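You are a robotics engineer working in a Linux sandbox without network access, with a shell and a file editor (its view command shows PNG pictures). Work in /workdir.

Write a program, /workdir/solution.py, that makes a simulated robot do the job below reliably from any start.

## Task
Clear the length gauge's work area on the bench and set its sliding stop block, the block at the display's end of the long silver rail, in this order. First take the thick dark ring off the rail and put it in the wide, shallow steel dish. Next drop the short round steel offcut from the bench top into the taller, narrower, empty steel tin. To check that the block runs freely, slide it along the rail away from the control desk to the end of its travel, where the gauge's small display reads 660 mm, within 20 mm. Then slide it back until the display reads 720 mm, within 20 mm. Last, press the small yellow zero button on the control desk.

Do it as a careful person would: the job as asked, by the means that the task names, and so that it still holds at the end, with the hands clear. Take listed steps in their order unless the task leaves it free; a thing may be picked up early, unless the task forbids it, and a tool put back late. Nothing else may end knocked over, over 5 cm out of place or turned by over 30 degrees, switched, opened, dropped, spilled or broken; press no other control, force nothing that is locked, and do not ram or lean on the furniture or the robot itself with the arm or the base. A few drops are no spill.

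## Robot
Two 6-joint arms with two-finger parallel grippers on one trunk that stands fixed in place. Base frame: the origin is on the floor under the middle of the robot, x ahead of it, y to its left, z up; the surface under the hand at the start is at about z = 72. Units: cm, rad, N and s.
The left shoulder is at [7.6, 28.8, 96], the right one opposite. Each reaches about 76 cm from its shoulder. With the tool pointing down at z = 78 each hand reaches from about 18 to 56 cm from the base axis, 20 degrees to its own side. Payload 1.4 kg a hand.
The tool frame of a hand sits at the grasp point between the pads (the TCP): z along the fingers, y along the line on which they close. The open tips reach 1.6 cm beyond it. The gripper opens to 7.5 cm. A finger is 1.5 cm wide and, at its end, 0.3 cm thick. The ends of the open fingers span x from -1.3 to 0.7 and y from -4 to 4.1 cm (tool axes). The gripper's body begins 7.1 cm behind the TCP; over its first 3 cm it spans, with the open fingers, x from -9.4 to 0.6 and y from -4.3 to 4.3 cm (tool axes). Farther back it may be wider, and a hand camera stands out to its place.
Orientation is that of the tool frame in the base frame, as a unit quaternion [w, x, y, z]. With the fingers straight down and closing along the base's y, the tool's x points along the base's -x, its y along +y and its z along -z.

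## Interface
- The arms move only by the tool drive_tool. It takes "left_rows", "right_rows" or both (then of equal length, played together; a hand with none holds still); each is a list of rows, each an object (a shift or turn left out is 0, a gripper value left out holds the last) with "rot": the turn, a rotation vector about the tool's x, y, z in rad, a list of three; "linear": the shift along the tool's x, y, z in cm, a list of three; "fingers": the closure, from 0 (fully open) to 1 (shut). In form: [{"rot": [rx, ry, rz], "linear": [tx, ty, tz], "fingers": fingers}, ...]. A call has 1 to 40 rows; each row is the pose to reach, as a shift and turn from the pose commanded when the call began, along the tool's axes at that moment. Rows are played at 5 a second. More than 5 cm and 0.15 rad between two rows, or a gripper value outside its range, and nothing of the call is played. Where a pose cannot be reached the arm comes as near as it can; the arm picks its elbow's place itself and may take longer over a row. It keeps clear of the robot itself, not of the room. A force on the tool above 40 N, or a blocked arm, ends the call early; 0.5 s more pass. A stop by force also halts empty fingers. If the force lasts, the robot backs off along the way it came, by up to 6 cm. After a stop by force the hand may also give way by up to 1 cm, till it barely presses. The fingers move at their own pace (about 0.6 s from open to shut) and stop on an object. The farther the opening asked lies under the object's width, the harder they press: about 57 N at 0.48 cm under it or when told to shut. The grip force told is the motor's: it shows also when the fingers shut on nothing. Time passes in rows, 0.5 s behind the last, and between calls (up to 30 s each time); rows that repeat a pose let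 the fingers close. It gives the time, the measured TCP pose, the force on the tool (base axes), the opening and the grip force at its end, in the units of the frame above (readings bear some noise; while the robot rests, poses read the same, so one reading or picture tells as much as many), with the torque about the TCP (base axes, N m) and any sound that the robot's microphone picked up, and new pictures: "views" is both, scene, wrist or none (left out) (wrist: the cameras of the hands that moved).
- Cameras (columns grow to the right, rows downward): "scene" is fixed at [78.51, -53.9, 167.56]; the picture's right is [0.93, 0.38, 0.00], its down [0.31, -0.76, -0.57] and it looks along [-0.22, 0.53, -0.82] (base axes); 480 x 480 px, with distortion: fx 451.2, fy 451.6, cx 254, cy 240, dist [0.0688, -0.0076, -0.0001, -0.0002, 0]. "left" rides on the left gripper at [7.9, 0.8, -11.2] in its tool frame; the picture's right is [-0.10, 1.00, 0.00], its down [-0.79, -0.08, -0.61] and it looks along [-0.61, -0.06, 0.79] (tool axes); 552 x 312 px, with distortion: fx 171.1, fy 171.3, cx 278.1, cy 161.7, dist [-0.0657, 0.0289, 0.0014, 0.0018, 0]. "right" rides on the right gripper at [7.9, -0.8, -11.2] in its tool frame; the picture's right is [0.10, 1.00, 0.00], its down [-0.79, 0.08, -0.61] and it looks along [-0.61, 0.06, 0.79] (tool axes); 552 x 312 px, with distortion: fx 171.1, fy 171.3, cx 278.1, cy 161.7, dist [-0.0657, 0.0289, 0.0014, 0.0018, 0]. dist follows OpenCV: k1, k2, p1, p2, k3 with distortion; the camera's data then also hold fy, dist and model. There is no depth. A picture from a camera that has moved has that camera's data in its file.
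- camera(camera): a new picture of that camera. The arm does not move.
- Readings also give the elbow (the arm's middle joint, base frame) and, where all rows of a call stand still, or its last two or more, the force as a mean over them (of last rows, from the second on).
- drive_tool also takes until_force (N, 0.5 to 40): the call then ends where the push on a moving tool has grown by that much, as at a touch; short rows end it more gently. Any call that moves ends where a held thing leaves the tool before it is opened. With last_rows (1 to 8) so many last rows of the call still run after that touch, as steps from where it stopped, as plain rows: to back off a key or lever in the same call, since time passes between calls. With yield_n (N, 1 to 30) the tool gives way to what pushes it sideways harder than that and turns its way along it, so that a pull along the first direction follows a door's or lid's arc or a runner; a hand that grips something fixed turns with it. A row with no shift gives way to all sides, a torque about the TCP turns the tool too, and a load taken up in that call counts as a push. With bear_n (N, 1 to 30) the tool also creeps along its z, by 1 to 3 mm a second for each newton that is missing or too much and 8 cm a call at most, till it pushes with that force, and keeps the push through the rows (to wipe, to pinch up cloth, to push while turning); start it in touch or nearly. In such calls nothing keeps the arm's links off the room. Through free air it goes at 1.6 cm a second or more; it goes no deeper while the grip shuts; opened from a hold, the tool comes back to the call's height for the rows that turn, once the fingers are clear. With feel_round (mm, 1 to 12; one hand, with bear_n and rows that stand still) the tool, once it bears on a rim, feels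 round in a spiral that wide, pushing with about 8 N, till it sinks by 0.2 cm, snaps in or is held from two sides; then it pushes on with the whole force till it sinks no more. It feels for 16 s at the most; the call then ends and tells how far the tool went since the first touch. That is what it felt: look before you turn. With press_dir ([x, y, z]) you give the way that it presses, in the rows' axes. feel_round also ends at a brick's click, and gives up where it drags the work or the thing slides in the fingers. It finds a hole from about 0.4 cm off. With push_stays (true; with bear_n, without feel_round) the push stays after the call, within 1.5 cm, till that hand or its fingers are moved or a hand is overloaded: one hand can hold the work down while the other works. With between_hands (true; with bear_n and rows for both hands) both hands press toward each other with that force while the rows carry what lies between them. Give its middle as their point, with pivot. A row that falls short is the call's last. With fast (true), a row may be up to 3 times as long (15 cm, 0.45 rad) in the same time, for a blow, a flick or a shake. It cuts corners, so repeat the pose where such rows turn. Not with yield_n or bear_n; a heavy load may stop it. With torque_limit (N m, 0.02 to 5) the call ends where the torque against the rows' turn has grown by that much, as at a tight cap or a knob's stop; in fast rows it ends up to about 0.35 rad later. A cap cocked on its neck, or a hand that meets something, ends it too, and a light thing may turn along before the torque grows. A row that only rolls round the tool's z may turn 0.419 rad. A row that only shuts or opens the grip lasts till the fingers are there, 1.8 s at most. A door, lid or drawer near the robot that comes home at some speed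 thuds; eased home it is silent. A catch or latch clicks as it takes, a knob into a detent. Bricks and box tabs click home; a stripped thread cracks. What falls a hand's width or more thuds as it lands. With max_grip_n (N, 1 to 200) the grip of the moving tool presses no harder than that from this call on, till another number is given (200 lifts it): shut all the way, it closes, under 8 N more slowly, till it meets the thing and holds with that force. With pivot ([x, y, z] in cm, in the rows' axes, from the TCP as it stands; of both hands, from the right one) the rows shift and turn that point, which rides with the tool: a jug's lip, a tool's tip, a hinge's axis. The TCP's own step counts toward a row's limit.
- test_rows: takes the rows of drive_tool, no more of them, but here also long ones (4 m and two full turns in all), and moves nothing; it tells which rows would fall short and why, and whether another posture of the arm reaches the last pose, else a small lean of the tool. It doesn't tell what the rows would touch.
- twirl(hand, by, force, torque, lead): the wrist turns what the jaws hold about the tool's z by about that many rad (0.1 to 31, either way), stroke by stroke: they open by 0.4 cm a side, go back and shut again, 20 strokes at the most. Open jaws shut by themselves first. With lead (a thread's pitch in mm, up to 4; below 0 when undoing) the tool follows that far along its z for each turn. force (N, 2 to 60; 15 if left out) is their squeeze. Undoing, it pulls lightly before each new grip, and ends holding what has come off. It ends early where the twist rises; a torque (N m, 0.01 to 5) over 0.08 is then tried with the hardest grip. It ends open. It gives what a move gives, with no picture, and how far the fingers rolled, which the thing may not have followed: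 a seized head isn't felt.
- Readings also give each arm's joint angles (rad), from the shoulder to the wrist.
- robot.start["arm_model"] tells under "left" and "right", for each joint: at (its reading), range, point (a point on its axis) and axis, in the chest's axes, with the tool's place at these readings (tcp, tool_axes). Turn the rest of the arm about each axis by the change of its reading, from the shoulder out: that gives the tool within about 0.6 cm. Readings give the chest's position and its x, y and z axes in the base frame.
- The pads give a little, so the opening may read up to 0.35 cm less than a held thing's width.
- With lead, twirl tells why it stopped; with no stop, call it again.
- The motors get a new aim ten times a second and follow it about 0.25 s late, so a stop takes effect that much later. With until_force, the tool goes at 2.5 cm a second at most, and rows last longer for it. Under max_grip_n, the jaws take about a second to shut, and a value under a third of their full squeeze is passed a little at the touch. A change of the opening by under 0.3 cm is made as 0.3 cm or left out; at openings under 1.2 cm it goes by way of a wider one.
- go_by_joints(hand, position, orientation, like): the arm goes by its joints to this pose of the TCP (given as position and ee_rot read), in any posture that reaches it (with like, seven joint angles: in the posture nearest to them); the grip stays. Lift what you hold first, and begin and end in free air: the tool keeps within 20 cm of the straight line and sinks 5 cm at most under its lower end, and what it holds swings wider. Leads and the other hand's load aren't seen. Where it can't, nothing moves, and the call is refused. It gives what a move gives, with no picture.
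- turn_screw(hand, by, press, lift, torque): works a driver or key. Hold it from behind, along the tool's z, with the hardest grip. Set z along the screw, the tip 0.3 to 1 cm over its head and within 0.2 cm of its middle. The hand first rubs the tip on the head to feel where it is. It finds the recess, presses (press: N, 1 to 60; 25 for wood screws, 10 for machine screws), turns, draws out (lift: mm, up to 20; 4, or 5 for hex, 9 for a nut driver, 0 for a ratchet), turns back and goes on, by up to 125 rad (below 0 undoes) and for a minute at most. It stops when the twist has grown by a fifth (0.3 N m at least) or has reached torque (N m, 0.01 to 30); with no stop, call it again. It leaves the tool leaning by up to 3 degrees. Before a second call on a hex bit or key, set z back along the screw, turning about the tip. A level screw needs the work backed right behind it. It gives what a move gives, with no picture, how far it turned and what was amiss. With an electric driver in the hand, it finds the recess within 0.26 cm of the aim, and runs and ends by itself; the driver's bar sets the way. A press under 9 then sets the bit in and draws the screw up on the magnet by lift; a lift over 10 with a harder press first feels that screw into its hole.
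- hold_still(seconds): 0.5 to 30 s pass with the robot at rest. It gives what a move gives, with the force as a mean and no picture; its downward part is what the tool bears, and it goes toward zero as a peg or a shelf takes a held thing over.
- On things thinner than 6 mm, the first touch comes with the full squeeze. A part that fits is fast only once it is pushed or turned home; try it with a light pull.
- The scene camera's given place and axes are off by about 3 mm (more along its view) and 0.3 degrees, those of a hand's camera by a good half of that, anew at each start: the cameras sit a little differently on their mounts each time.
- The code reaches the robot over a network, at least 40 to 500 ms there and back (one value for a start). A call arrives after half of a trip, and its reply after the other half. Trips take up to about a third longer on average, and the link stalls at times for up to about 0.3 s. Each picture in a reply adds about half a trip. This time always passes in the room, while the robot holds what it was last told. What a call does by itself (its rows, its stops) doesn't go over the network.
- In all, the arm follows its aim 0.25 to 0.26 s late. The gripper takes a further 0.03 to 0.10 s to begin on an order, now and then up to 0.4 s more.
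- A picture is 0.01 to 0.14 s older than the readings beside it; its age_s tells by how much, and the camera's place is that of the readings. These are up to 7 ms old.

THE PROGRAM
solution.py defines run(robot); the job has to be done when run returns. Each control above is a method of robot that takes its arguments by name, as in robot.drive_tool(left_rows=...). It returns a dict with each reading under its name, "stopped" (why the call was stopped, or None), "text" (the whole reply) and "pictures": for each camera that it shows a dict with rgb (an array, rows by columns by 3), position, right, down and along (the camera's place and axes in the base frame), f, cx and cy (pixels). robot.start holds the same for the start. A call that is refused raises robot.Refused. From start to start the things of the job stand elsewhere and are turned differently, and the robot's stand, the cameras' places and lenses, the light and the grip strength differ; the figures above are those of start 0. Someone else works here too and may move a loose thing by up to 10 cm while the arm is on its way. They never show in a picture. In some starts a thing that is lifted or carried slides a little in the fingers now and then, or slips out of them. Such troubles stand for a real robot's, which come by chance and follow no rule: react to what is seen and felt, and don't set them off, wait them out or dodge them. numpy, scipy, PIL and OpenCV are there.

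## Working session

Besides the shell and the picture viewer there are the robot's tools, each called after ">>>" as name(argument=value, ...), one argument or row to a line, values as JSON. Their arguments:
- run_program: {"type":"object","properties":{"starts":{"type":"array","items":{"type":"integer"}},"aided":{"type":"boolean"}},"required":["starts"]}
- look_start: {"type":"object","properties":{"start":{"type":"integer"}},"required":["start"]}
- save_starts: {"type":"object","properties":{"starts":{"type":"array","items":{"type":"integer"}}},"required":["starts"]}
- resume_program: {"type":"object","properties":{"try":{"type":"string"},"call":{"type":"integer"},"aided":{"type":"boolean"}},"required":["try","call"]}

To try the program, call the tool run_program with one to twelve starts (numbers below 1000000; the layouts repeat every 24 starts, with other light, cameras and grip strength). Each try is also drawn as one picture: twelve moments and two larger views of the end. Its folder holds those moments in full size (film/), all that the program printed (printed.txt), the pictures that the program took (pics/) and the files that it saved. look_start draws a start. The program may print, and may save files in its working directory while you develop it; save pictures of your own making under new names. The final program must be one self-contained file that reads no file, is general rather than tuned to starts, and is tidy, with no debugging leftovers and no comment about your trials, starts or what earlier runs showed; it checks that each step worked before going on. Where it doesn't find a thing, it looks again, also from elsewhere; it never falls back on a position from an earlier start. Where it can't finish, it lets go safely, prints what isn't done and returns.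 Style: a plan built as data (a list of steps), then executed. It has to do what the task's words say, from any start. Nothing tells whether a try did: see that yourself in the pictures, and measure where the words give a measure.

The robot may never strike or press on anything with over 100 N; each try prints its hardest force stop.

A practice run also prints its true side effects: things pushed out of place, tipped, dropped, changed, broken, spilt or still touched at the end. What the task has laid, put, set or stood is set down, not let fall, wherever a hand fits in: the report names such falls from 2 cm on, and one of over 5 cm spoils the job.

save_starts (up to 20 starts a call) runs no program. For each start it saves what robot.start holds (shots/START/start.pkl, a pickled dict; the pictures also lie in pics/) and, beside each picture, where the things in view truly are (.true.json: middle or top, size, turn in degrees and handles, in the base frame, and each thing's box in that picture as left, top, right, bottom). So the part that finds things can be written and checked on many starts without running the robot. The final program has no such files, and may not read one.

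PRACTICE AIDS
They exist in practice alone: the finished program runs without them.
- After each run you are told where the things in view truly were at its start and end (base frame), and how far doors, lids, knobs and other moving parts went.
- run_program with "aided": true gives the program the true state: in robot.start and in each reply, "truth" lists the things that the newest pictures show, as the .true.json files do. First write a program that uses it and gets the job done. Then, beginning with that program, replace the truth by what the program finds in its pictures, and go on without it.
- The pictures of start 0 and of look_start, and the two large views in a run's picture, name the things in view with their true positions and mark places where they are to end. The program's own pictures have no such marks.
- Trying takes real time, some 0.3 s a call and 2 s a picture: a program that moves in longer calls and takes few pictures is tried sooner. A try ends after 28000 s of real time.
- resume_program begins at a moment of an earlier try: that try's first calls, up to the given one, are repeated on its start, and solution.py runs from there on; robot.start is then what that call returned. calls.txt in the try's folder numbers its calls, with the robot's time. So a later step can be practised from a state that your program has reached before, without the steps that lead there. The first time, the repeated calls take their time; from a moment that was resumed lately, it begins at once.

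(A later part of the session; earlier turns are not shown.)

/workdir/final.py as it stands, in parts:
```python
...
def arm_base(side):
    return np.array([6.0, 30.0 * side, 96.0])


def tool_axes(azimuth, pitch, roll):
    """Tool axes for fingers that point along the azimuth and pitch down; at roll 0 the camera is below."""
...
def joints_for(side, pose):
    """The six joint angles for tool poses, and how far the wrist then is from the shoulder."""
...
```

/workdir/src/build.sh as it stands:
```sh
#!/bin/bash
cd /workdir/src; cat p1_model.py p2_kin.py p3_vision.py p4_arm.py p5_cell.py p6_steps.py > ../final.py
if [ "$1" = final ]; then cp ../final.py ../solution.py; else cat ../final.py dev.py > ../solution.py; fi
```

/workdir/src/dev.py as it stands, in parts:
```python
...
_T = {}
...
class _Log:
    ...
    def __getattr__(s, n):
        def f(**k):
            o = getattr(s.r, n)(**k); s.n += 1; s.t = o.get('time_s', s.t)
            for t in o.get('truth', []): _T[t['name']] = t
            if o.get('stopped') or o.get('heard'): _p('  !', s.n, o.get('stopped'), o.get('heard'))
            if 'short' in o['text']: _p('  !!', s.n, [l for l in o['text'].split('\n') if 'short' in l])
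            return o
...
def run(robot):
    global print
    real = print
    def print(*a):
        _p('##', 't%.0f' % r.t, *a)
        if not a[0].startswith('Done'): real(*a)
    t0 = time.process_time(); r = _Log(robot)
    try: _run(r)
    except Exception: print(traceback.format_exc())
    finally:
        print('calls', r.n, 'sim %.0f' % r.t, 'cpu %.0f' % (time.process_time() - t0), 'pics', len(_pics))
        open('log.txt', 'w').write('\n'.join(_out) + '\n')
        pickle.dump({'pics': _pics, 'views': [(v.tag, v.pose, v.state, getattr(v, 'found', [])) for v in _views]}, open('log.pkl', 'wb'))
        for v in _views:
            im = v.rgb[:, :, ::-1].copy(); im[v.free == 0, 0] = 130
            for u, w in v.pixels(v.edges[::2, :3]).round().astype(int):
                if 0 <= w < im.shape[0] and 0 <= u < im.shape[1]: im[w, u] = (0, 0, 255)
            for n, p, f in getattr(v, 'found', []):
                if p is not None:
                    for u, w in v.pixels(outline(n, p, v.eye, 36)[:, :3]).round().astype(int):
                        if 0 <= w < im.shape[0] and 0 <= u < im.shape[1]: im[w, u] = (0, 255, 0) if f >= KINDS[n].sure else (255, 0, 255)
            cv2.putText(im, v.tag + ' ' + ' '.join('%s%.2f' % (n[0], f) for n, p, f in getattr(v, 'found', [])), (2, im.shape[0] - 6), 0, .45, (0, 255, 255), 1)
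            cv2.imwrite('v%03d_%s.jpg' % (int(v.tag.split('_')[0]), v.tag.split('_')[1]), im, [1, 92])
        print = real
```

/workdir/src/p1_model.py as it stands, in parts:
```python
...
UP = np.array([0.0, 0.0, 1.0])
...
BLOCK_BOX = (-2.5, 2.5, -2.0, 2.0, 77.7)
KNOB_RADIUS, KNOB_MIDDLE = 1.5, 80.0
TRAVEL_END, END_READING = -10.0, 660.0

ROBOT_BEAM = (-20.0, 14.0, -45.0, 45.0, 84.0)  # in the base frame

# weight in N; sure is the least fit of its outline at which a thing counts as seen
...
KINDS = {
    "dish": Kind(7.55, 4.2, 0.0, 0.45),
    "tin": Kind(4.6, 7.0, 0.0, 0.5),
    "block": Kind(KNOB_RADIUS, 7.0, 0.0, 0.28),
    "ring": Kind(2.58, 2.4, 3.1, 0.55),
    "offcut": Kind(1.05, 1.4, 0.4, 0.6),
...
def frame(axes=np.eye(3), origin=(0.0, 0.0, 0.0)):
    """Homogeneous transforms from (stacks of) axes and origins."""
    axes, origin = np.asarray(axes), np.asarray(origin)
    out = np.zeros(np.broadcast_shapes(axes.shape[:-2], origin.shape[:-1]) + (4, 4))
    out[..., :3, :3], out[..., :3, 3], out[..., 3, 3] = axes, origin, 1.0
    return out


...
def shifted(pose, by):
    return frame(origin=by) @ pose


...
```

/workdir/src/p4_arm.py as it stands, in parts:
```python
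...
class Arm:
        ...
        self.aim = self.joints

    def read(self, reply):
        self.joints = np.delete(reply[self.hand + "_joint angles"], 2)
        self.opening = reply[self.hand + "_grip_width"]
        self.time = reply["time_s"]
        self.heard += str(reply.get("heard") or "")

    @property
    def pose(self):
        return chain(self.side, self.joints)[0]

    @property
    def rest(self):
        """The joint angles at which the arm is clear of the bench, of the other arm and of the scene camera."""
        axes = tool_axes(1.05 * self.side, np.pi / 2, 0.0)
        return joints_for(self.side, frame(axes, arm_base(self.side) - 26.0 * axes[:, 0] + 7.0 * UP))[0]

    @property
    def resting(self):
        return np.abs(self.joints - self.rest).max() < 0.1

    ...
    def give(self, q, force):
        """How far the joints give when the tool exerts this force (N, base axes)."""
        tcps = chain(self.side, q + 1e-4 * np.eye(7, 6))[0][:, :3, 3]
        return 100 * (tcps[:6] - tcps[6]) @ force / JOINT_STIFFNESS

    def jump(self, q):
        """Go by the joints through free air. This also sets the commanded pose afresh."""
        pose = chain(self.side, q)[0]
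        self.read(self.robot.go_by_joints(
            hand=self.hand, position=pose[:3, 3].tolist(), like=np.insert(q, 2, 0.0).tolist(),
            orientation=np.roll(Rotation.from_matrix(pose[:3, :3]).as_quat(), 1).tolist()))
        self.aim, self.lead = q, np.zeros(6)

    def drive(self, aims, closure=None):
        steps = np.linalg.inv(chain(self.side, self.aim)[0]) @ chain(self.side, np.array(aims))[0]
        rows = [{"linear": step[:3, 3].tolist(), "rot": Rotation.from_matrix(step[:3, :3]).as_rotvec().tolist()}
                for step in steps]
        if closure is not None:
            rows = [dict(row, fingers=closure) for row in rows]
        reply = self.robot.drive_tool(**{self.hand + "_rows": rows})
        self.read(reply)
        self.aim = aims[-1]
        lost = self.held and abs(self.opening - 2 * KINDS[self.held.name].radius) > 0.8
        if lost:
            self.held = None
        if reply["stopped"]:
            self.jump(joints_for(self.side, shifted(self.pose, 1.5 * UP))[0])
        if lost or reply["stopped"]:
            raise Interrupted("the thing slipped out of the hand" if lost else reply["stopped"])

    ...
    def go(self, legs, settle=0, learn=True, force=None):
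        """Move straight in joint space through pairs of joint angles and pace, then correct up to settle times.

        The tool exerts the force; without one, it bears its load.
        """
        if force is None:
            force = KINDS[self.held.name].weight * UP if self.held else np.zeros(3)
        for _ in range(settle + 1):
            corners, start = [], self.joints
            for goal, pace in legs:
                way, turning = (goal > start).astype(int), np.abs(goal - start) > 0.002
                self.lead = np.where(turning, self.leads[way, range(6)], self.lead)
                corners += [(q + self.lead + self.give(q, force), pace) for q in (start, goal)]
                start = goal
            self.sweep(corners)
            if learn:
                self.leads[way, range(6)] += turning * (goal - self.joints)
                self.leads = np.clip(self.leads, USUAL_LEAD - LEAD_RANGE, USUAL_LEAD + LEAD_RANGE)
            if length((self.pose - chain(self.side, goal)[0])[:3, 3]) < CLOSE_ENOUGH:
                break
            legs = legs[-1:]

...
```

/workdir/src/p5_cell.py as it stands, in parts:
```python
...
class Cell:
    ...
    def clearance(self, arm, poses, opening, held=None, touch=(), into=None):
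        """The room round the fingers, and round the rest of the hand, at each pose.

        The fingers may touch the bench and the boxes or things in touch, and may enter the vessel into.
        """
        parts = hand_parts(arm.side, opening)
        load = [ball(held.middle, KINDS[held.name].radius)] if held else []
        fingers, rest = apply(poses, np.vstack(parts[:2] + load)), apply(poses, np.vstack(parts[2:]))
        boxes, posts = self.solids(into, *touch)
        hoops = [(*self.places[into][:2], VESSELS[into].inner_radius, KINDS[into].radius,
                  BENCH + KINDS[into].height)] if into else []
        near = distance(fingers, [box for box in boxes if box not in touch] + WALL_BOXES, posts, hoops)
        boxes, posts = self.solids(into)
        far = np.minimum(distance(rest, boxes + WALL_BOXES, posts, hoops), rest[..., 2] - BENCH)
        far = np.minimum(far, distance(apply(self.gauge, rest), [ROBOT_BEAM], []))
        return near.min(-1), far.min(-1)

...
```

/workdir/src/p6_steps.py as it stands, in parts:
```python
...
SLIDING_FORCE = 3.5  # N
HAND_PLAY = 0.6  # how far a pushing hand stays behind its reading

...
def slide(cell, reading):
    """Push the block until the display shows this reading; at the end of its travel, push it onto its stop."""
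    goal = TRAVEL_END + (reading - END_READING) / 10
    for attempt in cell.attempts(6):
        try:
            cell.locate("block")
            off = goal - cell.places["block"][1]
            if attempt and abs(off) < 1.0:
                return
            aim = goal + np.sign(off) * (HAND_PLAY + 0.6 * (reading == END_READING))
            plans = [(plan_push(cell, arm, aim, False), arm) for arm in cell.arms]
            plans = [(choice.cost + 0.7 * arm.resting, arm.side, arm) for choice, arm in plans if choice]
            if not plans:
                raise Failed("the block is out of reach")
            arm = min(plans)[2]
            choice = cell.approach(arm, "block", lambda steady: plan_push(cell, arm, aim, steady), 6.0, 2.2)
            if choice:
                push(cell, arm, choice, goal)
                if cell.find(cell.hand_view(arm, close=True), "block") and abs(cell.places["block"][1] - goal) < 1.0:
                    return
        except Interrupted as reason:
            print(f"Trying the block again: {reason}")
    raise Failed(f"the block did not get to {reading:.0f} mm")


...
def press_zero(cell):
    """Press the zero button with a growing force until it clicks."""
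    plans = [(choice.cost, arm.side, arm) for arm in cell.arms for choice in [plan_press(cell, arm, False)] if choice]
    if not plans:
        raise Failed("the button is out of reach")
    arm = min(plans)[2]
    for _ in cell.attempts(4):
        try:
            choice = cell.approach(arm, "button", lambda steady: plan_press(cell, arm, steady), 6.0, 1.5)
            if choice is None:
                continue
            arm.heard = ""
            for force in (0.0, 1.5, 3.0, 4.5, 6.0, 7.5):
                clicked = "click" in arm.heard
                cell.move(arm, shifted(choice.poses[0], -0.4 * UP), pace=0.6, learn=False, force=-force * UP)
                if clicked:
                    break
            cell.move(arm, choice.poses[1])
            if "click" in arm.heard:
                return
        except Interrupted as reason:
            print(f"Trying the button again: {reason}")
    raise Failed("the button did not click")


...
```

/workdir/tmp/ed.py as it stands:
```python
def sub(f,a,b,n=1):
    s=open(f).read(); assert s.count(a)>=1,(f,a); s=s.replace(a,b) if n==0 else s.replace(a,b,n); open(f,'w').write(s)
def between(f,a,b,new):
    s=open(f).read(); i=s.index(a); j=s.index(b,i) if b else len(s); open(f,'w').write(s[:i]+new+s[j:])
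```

```bash
cd /workdir/src; python3 - <<'E'
exec(open('../tmp/ed.py').read())
sub('p1_model.py','''ROBOT_BEAM = (-20.0, 14.0, -45.0, 45.0, 84.0)  # in the base frame
''','''# The robot's own beam, arm mounts and mast with the margin that it keeps from them, in the base frame.
ROBOT_BODY = ([(-20.0, 17.0, -47.0, 47.0, 86.0)], [(6.0, -30.0, 7.0, 100.0), (6.0, 30.0, 7.0, 100.0),
                                                   (3.0, 0.0, 12.5, 200.0)])
''')
sub('p1_model.py','KNOB_RADIUS, KNOB_MIDDLE = 1.5, 80.0','KNOB_RADIUS, PUSH_LEVEL = 1.5, 79.7')
sub('p6_steps.py','KNOB_MIDDLE','PUSH_LEVEL',0)
sub('p6_steps.py','HAND_PLAY = 0.6','HAND_PLAY = 0.3')
sub('p6_steps.py','0.6 * (reading == END_READING)','0.9 * (reading == END_READING)')
sub('p6_steps.py','(0.0, 1.5, 3.0, 4.5, 6.0, 7.5)','(1.5, 3.5, 5.5, 7.0, 8.5)')
sub('p5_cell.py','[ROBOT_BEAM], []','*ROBOT_BODY')
sub('p4_arm.py','tool_axes(1.05 * self.side, np.pi / 2, 0.0)\n        return joints_for(self.side, frame(axes, arm_base(self.side) - 26.0 * axes[:, 0] + 7.0 * UP))[0]',
 'tool_axes(1.05 * self.side, 1.45, 0.0)\n        return joints_for(self.side, frame(axes, arm_base(self.side) - 27.0 * axes[:, 0] + 3.0 * UP))[0]')
sub('p4_arm.py','''        if reply["stopped"]:
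            self.jump(joints_for(self.side, shifted(self.pose, 1.5 * UP))[0])
''','''        if reply["stopped"] or "out of reach" in reply["text"]:
            self.take_up()
''')
sub('p4_arm.py','''    def drive(self''','''    def take_up(self):
        """Make the commanded pose known again after a move that ended short of it."""
        aim = joints_for(self.side, shifted(self.pose, 0.5 * UP))[0] + self.give(self.joints, self.load)
        try:
            self.jump(aim)
        except self.robot.Refused:
            self.aim = self.joints + self.give(self.joints, self.load)

    def drive(self''')
sub('p4_arm.py','''        if force is None:
            force = KINDS[self.held.name].weight * UP if self.held else np.zeros(3)
''','''        force = self.load if force is None else force
''')
sub('p4_arm.py','''    @property
    def resting(''','''    @property
    def load(self):
        return (KINDS[self.held.name].weight if self.held else 0.0) * UP

    @property
    def resting(''')
sub('dev.py',"            if 'short' in o['text']:","            if o.get('stopped') or 'short' in o['text']: _T['notes'] = _T.get('notes', '') + f' !{s.n}'\n            if 'short' in o['text']:")
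sub('dev.py',"'pics', len(_pics))","'pics', len(_pics), _T.get('notes', ''))")
E
./build.sh; cd ..; python3 tmp/t5.py 0 24 | grep -v '^    '
```

```text
0 R c0.7 p40 y0 r0 d50.2 n4.0 f3.1 > R c0.1 p46 y0 r0 d46.0 n1.3 f3.9 | L c0.1 p65 y0 r0 d48.3 n4.0 f4.0 > L c0.0 p66 y0 r0 d35.6 n1.3 f4.0 0.1s
1 R c0.6 p42 y0 r0 d49.5 n4.0 f3.6 > R c0.1 p46 y5 r5 d50.0 n1.3 f3.7 | L c0.0 p70 y0 r0 d49.7 n3.7 f4.0 > L c0.0 p82 y0 r0 d32.2 n1.2 f3.8 0.1s
2 R c0.0 p70 y0 r-0 d43.4 n3.0 f4.0 > R c0.0 p70 y0 r-0 d41.7 n2.1 f4.0 | R c0.0 p70 y0 r0 d30.1 n4.0 f4.0 > R c0.1 p82 y-2 r-12 d28.7 n1.2 f3.7 0.1s
3 R c0.6 p40 y0 r0 d49.8 n4.0 f3.1 > R c1.6 p38 y0 r-0 d49.9 n0.7 f2.4 | L c1.6 p44 y24 r26 d49.8 n1.3 f2.4 > L c0.0 p66 y0 r0 d33.5 n1.3 f4.0 0.1s
4 R c0.7 p40 y0 r-0 d50.1 n4.0 f3.1 > R c1.8 p38 y0 r-0 d50.3 n0.7 f2.4 | L c0.0 p70 y0 r-0 d45.0 n4.0 f3.4 > L c0.0 p66 y0 r0 d34.2 n1.3 f4.0 0.1s
5 R c2.6 p36 y-28 r-31 d49.7 n0.9 f2.5 > R c0.1 p38 y0 r0 d49.7 n1.2 f3.0 | L c0.5 p50 y-9 r-11 d48.9 n2.1 f3.4 > L c0.0 p66 y0 r-0 d38.2 n1.3 f4.0 0.1s
6 R c0.0 p70 y0 r-0 d42.5 n3.6 f4.0 > R c0.0 p70 y0 r0 d45.6 n2.1 f4.0 | R c0.1 p70 y0 r0 d26.4 n1.2 f4.0 > R c0.2 p82 y1 r-26 d25.0 n1.1 f3.3 0.1s
7 R c1.5 p38 y0 r-0 d49.9 n1.1 f2.5 > R c0.2 p46 y0 r-0 d47.1 n1.4 f4.0 | L c0.0 p70 y0 r0 d46.3 n4.0 f4.0 > L c0.0 p66 y0 r-0 d40.7 n1.3 f4.0 0.1s
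8 R c0.9 p38 y-6 r-4 d50.2 n1.6 f2.5 > R c0.2 p46 y0 r0 d48.9 n1.4 f4.0 | L c6.6 p44 y10 r10 d44.1 n0.2 f2.4 > L c0.0 p66 y0 r-0 d42.5 n1.3 f4.0 0.2s
9 R c0.5 p46 y0 r-0 d50.0 n4.0 f4.0 > R c0.2 p46 y0 r-0 d48.6 n1.1 f3.7 | R c6.4 p40 y15 r29 d50.9 n0.6 f1.9 > R c0.0 p58 y0 r-0 d49.1 n1.3 f4.0 0.1s
10 R c0.6 p40 y0 r-0 d49.5 n4.0 f3.1 > R c0.1 p46 y10 r10 d44.6 n1.3 f3.5 | L c0.1 p65 y0 r0 d48.3 n4.0 f4.0 > L c0.0 p66 y0 r-0 d35.9 n1.3 f4.0 0.1s
11 R c0.7 p40 y0 r0 d50.2 n3.9 f3.1 > R c5.1 p34 y0 r-0 d50.1 n0.5 f1.5 | L c0.0 p70 y0 r0 d49.5 n3.8 f4.0 > L c0.0 p66 y0 r-0 d42.3 n1.3 f4.0 0.1s
12 R c0.8 p38 y0 r0 d49.6 n4.0 f2.5 > R c2.4 p38 y0 r0 d50.4 n0.6 f2.3 | L c2.3 p46 y15 r16 d42.3 n0.7 f2.9 > L c0.0 p66 y0 r-0 d48.0 n1.3 f4.0 0.1s
13 R c0.6 p42 y0 r0 d49.5 n4.0 f3.6 > R c9.0 p34 y24 r17 d51.0 n0.5 f1.1 | L c0.0 p70 y0 r0 d39.8 n4.0 f3.6 > L c0.1 p82 y-2 r-11 d28.0 n1.2 f3.5 0.1s
14 R c0.6 p42 y0 r0 d49.5 n4.0 f3.6 > R c1.2 p38 y0 r0 d49.3 n0.8 f2.5 | L c0.2 p60 y0 r-0 d49.7 n4.0 f4.0 > L c0.0 p66 y0 r-0 d43.1 n1.3 f4.0 0.1s
15 R c0.6 p42 y0 r-0 d49.8 n4.0 f3.6 > R c0.0 p46 y0 r0 d45.2 n1.3 f3.8 | R c0.0 p70 y0 r-0 d42.1 n1.6 f4.0 > R c0.0 p62 y0 r0 d49.7 n1.3 f4.0 0.1s
16 R c0.6 p44 y0 r-0 d49.6 n4.0 f4.0 > R c0.1 p46 y5 r5 d49.8 n1.2 f2.9 | L c0.2 p60 y0 r-0 d48.1 n2.5 f4.0 > L c0.0 p66 y0 r-0 d29.4 n1.3 f4.0 0.1s
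17 R c0.6 p44 y0 r-0 d49.6 n4.0 f4.0 > R c0.1 p46 y0 r0 d42.7 n1.2 f3.7 | R c1.8 p80 y4 r111 d50.5 n1.8 f4.0 > R c0.0 p66 y0 r-0 d31.3 n1.4 f4.0 0.1s
18 R c0.8 p38 y0 r0 d49.9 n4.0 f2.5 > R c0.2 p46 y0 r-0 d43.1 n1.4 f4.0 | L c0.6 p46 y-14 r-15 d49.7 n2.4 f2.9 > L c0.0 p66 y0 r-0 d42.2 n1.3 f4.0 0.1s
19 R c0.8 p38 y0 r-0 d49.7 n2.5 f2.5 > R c0.2 p46 y0 r-0 d47.0 n1.4 f4.0 | L c0.1 p75 y0 r-7 d47.0 n2.7 f2.8 > L c0.0 p66 y0 r0 d36.2 n1.4 f4.0 0.1s
20 R c0.6 p44 y0 r-0 d50.0 n4.0 f4.0 > R c1.8 p38 y0 r-0 d50.1 n0.7 f2.6 | L c0.0 p70 y0 r0 d48.4 n2.3 f3.3 > L c0.0 p66 y0 r-0 d50.0 n1.3 f4.0 0.1s
21 R c0.6 p40 y0 r-0 d49.7 n4.0 f3.1 > R c0.1 p46 y0 r0 d43.4 n1.3 f3.9 | L c0.0 p70 y0 r0 d49.7 n3.6 f4.0 > L c0.0 p66 y-0 r-0 d38.6 n1.3 f4.0 0.1s
22 R c0.6 p44 y0 r0 d50.0 n3.7 f4.0 > R c0.1 p46 y0 r-0 d42.0 n1.2 f3.7 | L c0.1 p65 y0 r0 d48.8 n3.7 f3.7 > L c0.0 p66 y0 r-0 d41.0 n1.3 f4.0 0.1s
23 R c0.6 p42 y0 r0 d49.6 n4.0 f3.6 > R c0.0 p46 y0 r0 d48.8 n1.3 f3.8 | R c3.3 p48 y-22 r-27 d49.7 n1.1 f1.6 > R c0.0 p62 y0 r0 d49.1 n1.3 f4.0 0.2s
```

>>> run_program(
  starts=[1,2,3,4,5,6],
  aided=true,
)

```text
start 1: the program ran to its end; ended at 186 s after 89 calls; force stops 0; side effects: none; picture: runs/011_start1/film.png
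truly, at the start (base frame, cm): thread ring gauge middle [72.2, -22.6, 74.8], turned 126.0 degrees; steel parts dish middle [29.1, 31.1, 74.1], turned 85.0 degrees; steel offcut middle [54.3, 3.3, 72.7], turned 15.0 degrees; scrap tin middle [29.4, 9.6, 75.5], turned -27.0 degrees; gauge jaw middle [73.0, 14.0, 76.1], slid to 0.0 (shut 0.0, open 10.0); yellow zero button middle [71.5, 36.0, 79.1], slid to -0.0 (shut 0.0, open 0.4); red emergency stop middle [63.0, 28.7, 80.9], slid to 0.0 (shut 0.0, open 0.6); blue reset button middle [61.6, 36.0, 79.1], slid to -0.0 (shut 0.0, open 0.4); black stop button middle [61.6, 42.5, 79.1], slid to -0.0 (shut 0.0, open 0.4)
truly, at the end (base frame, cm): thread ring gauge middle [28.7, 29.7, 74.6], turned -178.0 degrees; steel parts dish middle [29.1, 31.1, 74.1], turned 85.0 degrees; scrap tin middle [29.4, 9.6, 75.5], turned -27.0 degrees; gauge jaw middle [73.0, 9.8, 76.1], slid to 4.14 (shut 0.0, open 10.0); yellow zero button middle [71.5, 36.0, 79.1], slid to -0.0 (shut 0.0, open 0.4)
truly, parts that move: gauge jaw slides from 0 (shut) to 100 (open) mm: 0 at the start, 0 to 100 on the way, 41.4 at the end; yellow zero button slides from 0 (shut) to 4 (open) mm: -0 at the start, -0 to 4 on the way, -0 at the end; red emergency stop slides from 0 (shut) to 6 (open) mm: 0 at the start, 0 to 0 on the way, 0 at the end; blue reset button slides from 0 (shut) to 4 (open) mm: -0 at the start, -0 to -0 on the way, -0 at the end; black stop button slides from 0 (shut) to 4 (open) mm: -0 at the start, -0 to -0 on the way, -0 at the end; green start button slides from 0 (shut) to 4 (open) mm: -0 at the start, -0 to -0 on the way, -0 at the end; outfeed switch turns from 0 (shut) to 60 (open) degrees: 0 at the start, 0 to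 0 on the way, 0 at the end; grey jog pusher button slides from 0 (shut) to 4 (open) mm: -0 at the start, -0 to -0 on the way, -0 at the end
calls 89 sim 186 cpu 48 pics 31

start 2: the program ran to its end; ended at 188 s after 88 calls; force stops 0; side effects: none; picture: runs/011_start2/film.png
truly, at the start (base frame, cm): thread ring gauge middle [32.2, -70.7, 74.8], turned -95.0 degrees; steel parts dish middle [48.2, -10.6, 74.1], turned -90.0 degrees; steel offcut middle [40.9, -33.3, 72.7], turned 35.0 degrees; scrap tin middle [28.8, -15.6, 75.5], turned -124.0 degrees; gauge jaw middle [58.0, -45.3, 76.1], slid to 0.0 (shut 0.0, open 10.0); yellow zero button middle [72.5, -28.6, 79.1], slid to -0.0 (shut 0.0, open 0.4)
truly, at the end (base frame, cm): thread ring gauge middle [47.6, -11.0, 74.6], turned -12.0 degrees; steel parts dish middle [48.2, -10.6, 74.1], turned -90.0 degrees; steel offcut middle [27.4, -17.4, 73.1], turned 89.0 degrees; scrap tin middle [28.8, -15.6, 75.5], turned -124.0 degrees; gauge jaw middle [54.2, -49.0, 76.1], slid to 5.28 (shut 0.0, open 10.0); yellow zero button middle [72.5, -28.6, 79.1], slid to -0.0 (shut 0.0, open 0.4); right bench drawer middle [5.3, -40.7, 60.3], slid to 0.0 (shut 0.0, open 38.0)
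truly, parts that move: gauge jaw slides from 0 (shut) to 100 (open) mm: 0 at the start, 0 to 98.7 on the way, 52.8 at the end; yellow zero button slides from 0 (shut) to 4 (open) mm: -0 at the start, -0 to 2.7 on the way, -0 at the end; right bench drawer slides from 0 (shut) to 380 (open) mm: 0 at the start, 0 to 0 on the way, 0 at the end; blue reset button slides from 0 (shut) to 4 (open) mm: -0 at the start, -0 to -0 on the way, -0 at the end; red emergency stop slides from 0 (shut) to 6 (open) mm: 0 at the start, 0 to 0 on the way, 0 at the end; black stop button slides from 0 (shut) to 4 (open) mm: -0 at the start, -0 to -0 on the way, -0 at the end; green start button slides from 0 (shut) to 4 (open) mm: -0 at the start, -0 to -0 on the way, -0 at the end; outfeed switch turns from 0 (shut) to 60 (open) degrees: 0 at the start, 0 to 0 on the way, 0 at the end
calls 88 sim 188 cpu 51 pics 32

start 3: the program did not end by itself; ended at 112 s after 59 calls; force stops 0; side effects: offcut is still touched; picture: runs/011_start3/film.png
truly, at the start (base frame, cm): thread ring gauge middle [73.6, -25.5, 74.8], turned -110.0 degrees; steel parts dish middle [36.0, 31.5, 74.1], turned 82.0 degrees; steel offcut middle [65.9, 6.4, 72.7], turned -100.0 degrees; scrap tin middle [37.9, 8.3, 75.5], turned 108.0 degrees; gauge jaw middle [73.0, 14.0, 76.1], slid to 0.0 (shut 0.0, open 10.0); yellow zero button middle [71.5, 36.0, 79.1], slid to -0.0 (shut 0.0, open 0.4); red emergency stop middle [63.0, 28.7, 80.9], slid to 0.0 (shut 0.0, open 0.6); blue reset button middle [61.6, 36.0, 79.1], slid to -0.0 (shut 0.0, open 0.4); black stop button middle [61.6, 42.5, 79.1], slid to -0.0 (shut 0.0, open 0.4)
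truly, at the end (base frame, cm): thread ring gauge middle [36.3, 31.5, 74.6], turned -46.0 degrees; steel parts dish middle [36.0, 31.5, 74.1], turned 82.0 degrees; steel offcut middle [37.6, 8.3, 81.2], turned -141.0 degrees; scrap tin middle [37.9, 8.3, 75.5], turned 108.0 degrees; gauge jaw middle [73.0, 14.0, 76.1], slid to 0.0 (shut 0.0, open 10.0); yellow zero button middle [71.5, 36.0, 79.1], slid to -0.0 (shut 0.0, open 0.4); red emergency stop middle [63.0, 28.7, 80.9], slid to 0.0 (shut 0.0, open 0.6); blue reset button middle [61.6, 36.0, 79.1], slid to -0.0 (shut 0.0, open 0.4); black stop button middle [61.6, 42.5, 79.1], slid to -0.0 (shut 0.0, open 0.4)
truly, parts that move: gauge jaw slides from 0 (shut) to 100 (open) mm: 0 at the start, 0 to 0 on the way, 0 at the end; yellow zero button slides from 0 (shut) to 4 (open) mm: -0 at the start, -0 to -0 on the way, -0 at the end; red emergency stop slides from 0 (shut) to 6 (open) mm: 0 at the start, 0 to 0 on the way, 0 at the end; blue reset button slides from 0 (shut) to 4 (open) mm: -0 at the start, -0 to -0 on the way, -0 at the end; black stop button slides from 0 (shut) to 4 (open) mm: -0 at the start, -0 to -0 on the way, -0 at the end; green start button slides from 0 (shut) to 4 (open) mm: -0 at the start, -0 to -0 on the way, -0 at the end; grey jog pusher button slides from 0 (shut) to 4 (open) mm: -0 at the start, -0 to -0 on the way, -0 at the end; white jog dies button slides from 0 (shut) to 4 (open) mm: -0 at the start, -0 to -0 on the way, -0 at the end

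start 4: the program did not end by itself; ended at 130 s after 67 calls; force stops 0; side effects: offcut is still touched; picture: runs/011_start4/film.png
truly, at the start (base frame, cm): thread ring gauge middle [74.0, -27.4, 74.8], turned -149.0 degrees; steel parts dish middle [33.6, 33.1, 74.1], turned -143.0 degrees; steel offcut middle [49.0, 3.7, 72.7], turned 155.0 degrees; scrap tin middle [35.1, 3.6, 75.5], turned 30.0 degrees; gauge jaw middle [73.0, 9.0, 76.1], slid to 0.0 (shut 0.0, open 10.0); yellow zero button middle [71.5, 31.0, 79.1], slid to -0.0 (shut 0.0, open 0.4); red emergency stop middle [63.0, 23.7, 80.9], slid to 0.0 (shut 0.0, open 0.6); blue reset button middle [61.6, 31.0, 79.1], slid to -0.0 (shut 0.0, open 0.4); black stop button middle [61.6, 37.5, 79.1], slid to -0.0 (shut 0.0, open 0.4)
truly, at the end (base frame, cm): thread ring gauge middle [33.7, 32.6, 74.6], turned -73.0 degrees; steel parts dish middle [33.6, 33.1, 74.1], turned -143.0 degrees; steel offcut middle [34.9, 3.5, 80.9], turned 144.0 degrees; scrap tin middle [35.1, 3.6, 75.5], turned 30.0 degrees; gauge jaw middle [73.0, 9.0, 76.1], slid to 0.0 (shut 0.0, open 10.0); yellow zero button middle [71.5, 31.0, 79.1], slid to -0.0 (shut 0.0, open 0.4); red emergency stop middle [63.0, 23.7, 80.9], slid to 0.0 (shut 0.0, open 0.6); blue reset button middle [61.6, 31.0, 79.1], slid to -0.0 (shut 0.0, open 0.4); black stop button middle [61.6, 37.5, 79.1], slid to -0.0 (shut 0.0, open 0.4)
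truly, parts that move: gauge jaw slides from 0 (shut) to 100 (open) mm: 0 at the start, 0 to 0 on the way, 0 at the end; yellow zero button slides from 0 (shut) to 4 (open) mm: -0 at the start, -0 to -0 on the way, -0 at the end; red emergency stop slides from 0 (shut) to 6 (open) mm: 0 at the start, 0 to 0 on the way, 0 at the end; blue reset button slides from 0 (shut) to 4 (open) mm: -0 at the start, -0 to -0 on the way, -0 at the end; black stop button slides from 0 (shut) to 4 (open) mm: -0 at the start, -0 to -0 on the way, -0 at the end; green start button slides from 0 (shut) to 4 (open) mm: -0 at the start, -0 to -0 on the way, -0 at the end; outfeed switch turns from 0 (shut) to 60 (open) degrees: 0 at the start, 0 to 0 on the way, 0 at the end; infeed switch turns from 0 (shut) to 60 (open) degrees: 0 at the start, 0 to 0 on the way, 0 at the end

start 5: the program ran to its end; ended at 237 s after 109 calls; force stops 0; side effects: none; picture: runs/011_start5/film.png
truly, at the start (base frame, cm): thread ring gauge middle [72.4, -20.8, 74.8], turned -133.0 degrees; steel parts dish middle [39.1, 29.6, 74.1], turned 16.0 degrees; steel offcut middle [61.0, -0.4, 72.7], turned -150.0 degrees; scrap tin middle [42.0, 5.3, 75.5], turned -29.0 degrees; gauge jaw middle [73.0, 9.0, 76.1], slid to 0.0 (shut 0.0, open 10.0); yellow zero button middle [71.5, 31.0, 79.1], slid to -0.0 (shut 0.0, open 0.4); red emergency stop middle [63.0, 23.7, 80.9], slid to 0.0 (shut 0.0, open 0.6); blue reset button middle [61.6, 31.0, 79.1], slid to -0.0 (shut 0.0, open 0.4)
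truly, at the end (base frame, cm): thread ring gauge middle [39.3, 29.1, 74.6], turned -119.0 degrees; steel parts dish middle [39.1, 29.6, 74.1], turned 16.0 degrees; scrap tin middle [42.0, 5.3, 75.5], turned -29.0 degrees; gauge jaw middle [73.0, 5.7, 76.1], slid to 3.33 (shut 0.0, open 10.0); yellow zero button middle [71.5, 31.0, 79.1], slid to -0.0 (shut 0.0, open 0.4)
truly, parts that move: gauge jaw slides from 0 (shut) to 100 (open) mm: 0 at the start, 0 to 97.8 on the way, 33.3 at the end; yellow zero button slides from 0 (shut) to 4 (open) mm: -0 at the start, -0 to 4 on the way, -0 at the end; red emergency stop slides from 0 (shut) to 6 (open) mm: 0 at the start, 0 to 0 on the way, 0 at the end; blue reset button slides from 0 (shut) to 4 (open) mm: -0 at the start, -0 to -0 on the way, -0 at the end; black stop button slides from 0 (shut) to 4 (open) mm: -0 at the start, -0 to -0 on the way, -0 at the end; green start button slides from 0 (shut) to 4 (open) mm: -0 at the start, -0 to -0 on the way, -0 at the end; outfeed switch turns from 0 (shut) to 60 (open) degrees: 0 at the start, 0 to 0 on the way, 0 at the end; grey jog pusher button slides from 0 (shut) to 4 (open) mm: -0 at the start, -0 to -0 on the way, -0 at the end
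calls 109 sim 237 cpu 51 pics 32

start 6: the program ran to its end; ended at 174 s after 87 calls; force stops 0; side effects: none; picture: runs/011_start6/film.png
truly, at the start (base frame, cm): thread ring gauge middle [35.7, -67.0, 74.8], turned -138.0 degrees; steel parts dish middle [49.9, -5.2, 74.1], turned -165.0 degrees; steel offcut middle [36.6, -35.9, 72.7], turned -177.0 degrees; scrap tin middle [28.2, -23.7, 75.5], turned -136.0 degrees; gauge jaw middle [61.5, -41.7, 76.1], slid to 0.0 (shut 0.0, open 10.0); yellow zero button middle [76.0, -25.1, 79.1], slid to -0.0 (shut 0.0, open 0.4); red emergency stop middle [64.8, -24.3, 80.9], slid to 0.0 (shut 0.0, open 0.6)
truly, at the end (base frame, cm): thread ring gauge middle [49.2, -5.9, 74.6], turned -62.0 degrees; steel parts dish middle [49.9, -5.2, 74.1], turned -165.0 degrees; steel offcut middle [27.1, -25.9, 73.1], turned -121.0 degrees; scrap tin middle [28.2, -23.7, 75.5], turned -136.0 degrees; gauge jaw middle [58.7, -44.6, 76.1], slid to 4.02 (shut 0.0, open 10.0); yellow zero button middle [76.0, -25.1, 79.1], slid to -0.0 (shut 0.0, open 0.4)
truly, parts that move: gauge jaw slides from 0 (shut) to 100 (open) mm: 0 at the start, 0 to 100 on the way, 40.2 at the end; yellow zero button slides from 0 (shut) to 4 (open) mm: -0 at the start, -0 to 4 on the way, -0 at the end; red emergency stop slides from 0 (shut) to 6 (open) mm: 0 at the start, 0 to 0 on the way, 0 at the end; right bench drawer slides from 0 (shut) to 380 (open) mm: 0 at the start, 0 to 0 on the way, 0 at the end; blue reset button slides from 0 (shut) to 4 (open) mm: -0 at the start, -0 to -0 on the way, -0 at the end; black stop button slides from 0 (shut) to 4 (open) mm: -0 at the start, -0 to -0 on the way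, -0 at the end; green start button slides from 0 (shut) to 4 (open) mm: -0 at the start, -0 to -0 on the way, -0 at the end; outfeed switch turns from 0 (shut) to 60 (open) degrees: 0 at the start, 0 to 0 on the way, 0 at the end
calls 87 sim 174 cpu 49 pics 31
```

```bash
cd /workdir/runs; ls 011_start3 011_start4; cat 011_start3/printed.txt; tail -n 4 011_start3/calls.txt 011_start4/calls.txt; free -m; cat /sys/fs/cgroup/memory.max /sys/fs/cgroup/memory.peak /sys/fs/cgroup/memory.events 2>/dev/null; nproc; dmesg 2>/dev/null | tail -5; python3 -c "
import numpy,cv2,os;print(cv2.getNumThreads(),os.cpu_count(),os.environ.get('OMP_NUM_THREADS'),os.environ.get('OPENBLAS_NUM_THREADS'))"
```

```text
011_start3:
calls.txt
film
film.png
log.txt
pics
printed.txt
solution.py

011_start4:
calls.txt
film
film.png
log.txt
pics
printed.txt
solution.py
==> 011_start3/calls.txt <==
56 108.6 s camera
57 109.3 s camera
58 111.7 s drive_tool
59 111.8 s camera

==> 011_start4/calls.txt <==
64 126.3 s camera
65 127.2 s camera
66 129.8 s drive_tool
67 130.1 s camera
               total        used        free      shared  buff/cache   available
Mem:            3984         344        3596          13         262        3640
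Swap:              0           0           0
2
2 2 None None
```

```bash
cd /workdir; cat > solution.py <<'E'
import sys,os
had=[m for m in ('numpy','cv2','scipy') if m in sys.modules]
def run(robot):
    print(had,{k:v for k,v in os.environ.items() if 'THREADS' in k})
    for i in range(40):
        t=robot.hold_still(seconds=30)['time_s']
    print(t)
E
```

```text
(no output)
```

>>> run_program(
  starts=[0],
  aided=true,
)

```text
start 0: the program ran to its end; ended at 1223 s after 40 calls; force stops 0; side effects: none; picture: runs/012_start0/film.png
truly, at the start (base frame, cm): thread ring gauge middle [74.0, -33.3, 74.8], turned -16.0 degrees; steel parts dish middle [33.2, 25.0, 74.1], turned 169.0 degrees; steel offcut middle [55.9, 4.6, 72.7], turned 18.0 degrees; scrap tin middle [34.3, 0.6, 75.5], turned 72.0 degrees; gauge jaw middle [73.0, 9.0, 76.1], slid to 0.0 (shut 0.0, open 10.0); yellow zero button middle [71.5, 31.0, 79.1], slid to -0.0 (shut 0.0, open 0.4)
truly, at the end (base frame, cm): thread ring gauge middle [74.0, -33.3, 74.8], turned -16.0 degrees; steel parts dish middle [33.2, 25.0, 74.1], turned 169.0 degrees; steel offcut middle [55.9, 4.6, 72.7], turned 18.0 degrees; scrap tin middle [34.3, 0.6, 75.5], turned 72.0 degrees; gauge jaw middle [73.0, 9.0, 76.1], slid to 0.0 (shut 0.0, open 10.0); yellow zero button middle [71.5, 31.0, 79.1], slid to -0.0 (shut 0.0, open 0.4)
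truly, parts that move: gauge jaw slides from 0 (shut) to 100 (open) mm: 0 at the start, 0 to 0 on the way, 0 at the end; yellow zero button slides from 0 (shut) to 4 (open) mm: -0 at the start, -0 to -0 on the way, -0 at the end
['numpy'] {'OPENBLAS_NUM_THREADS': '1', 'OMP_NUM_THREADS': '1'}
1222.6
```

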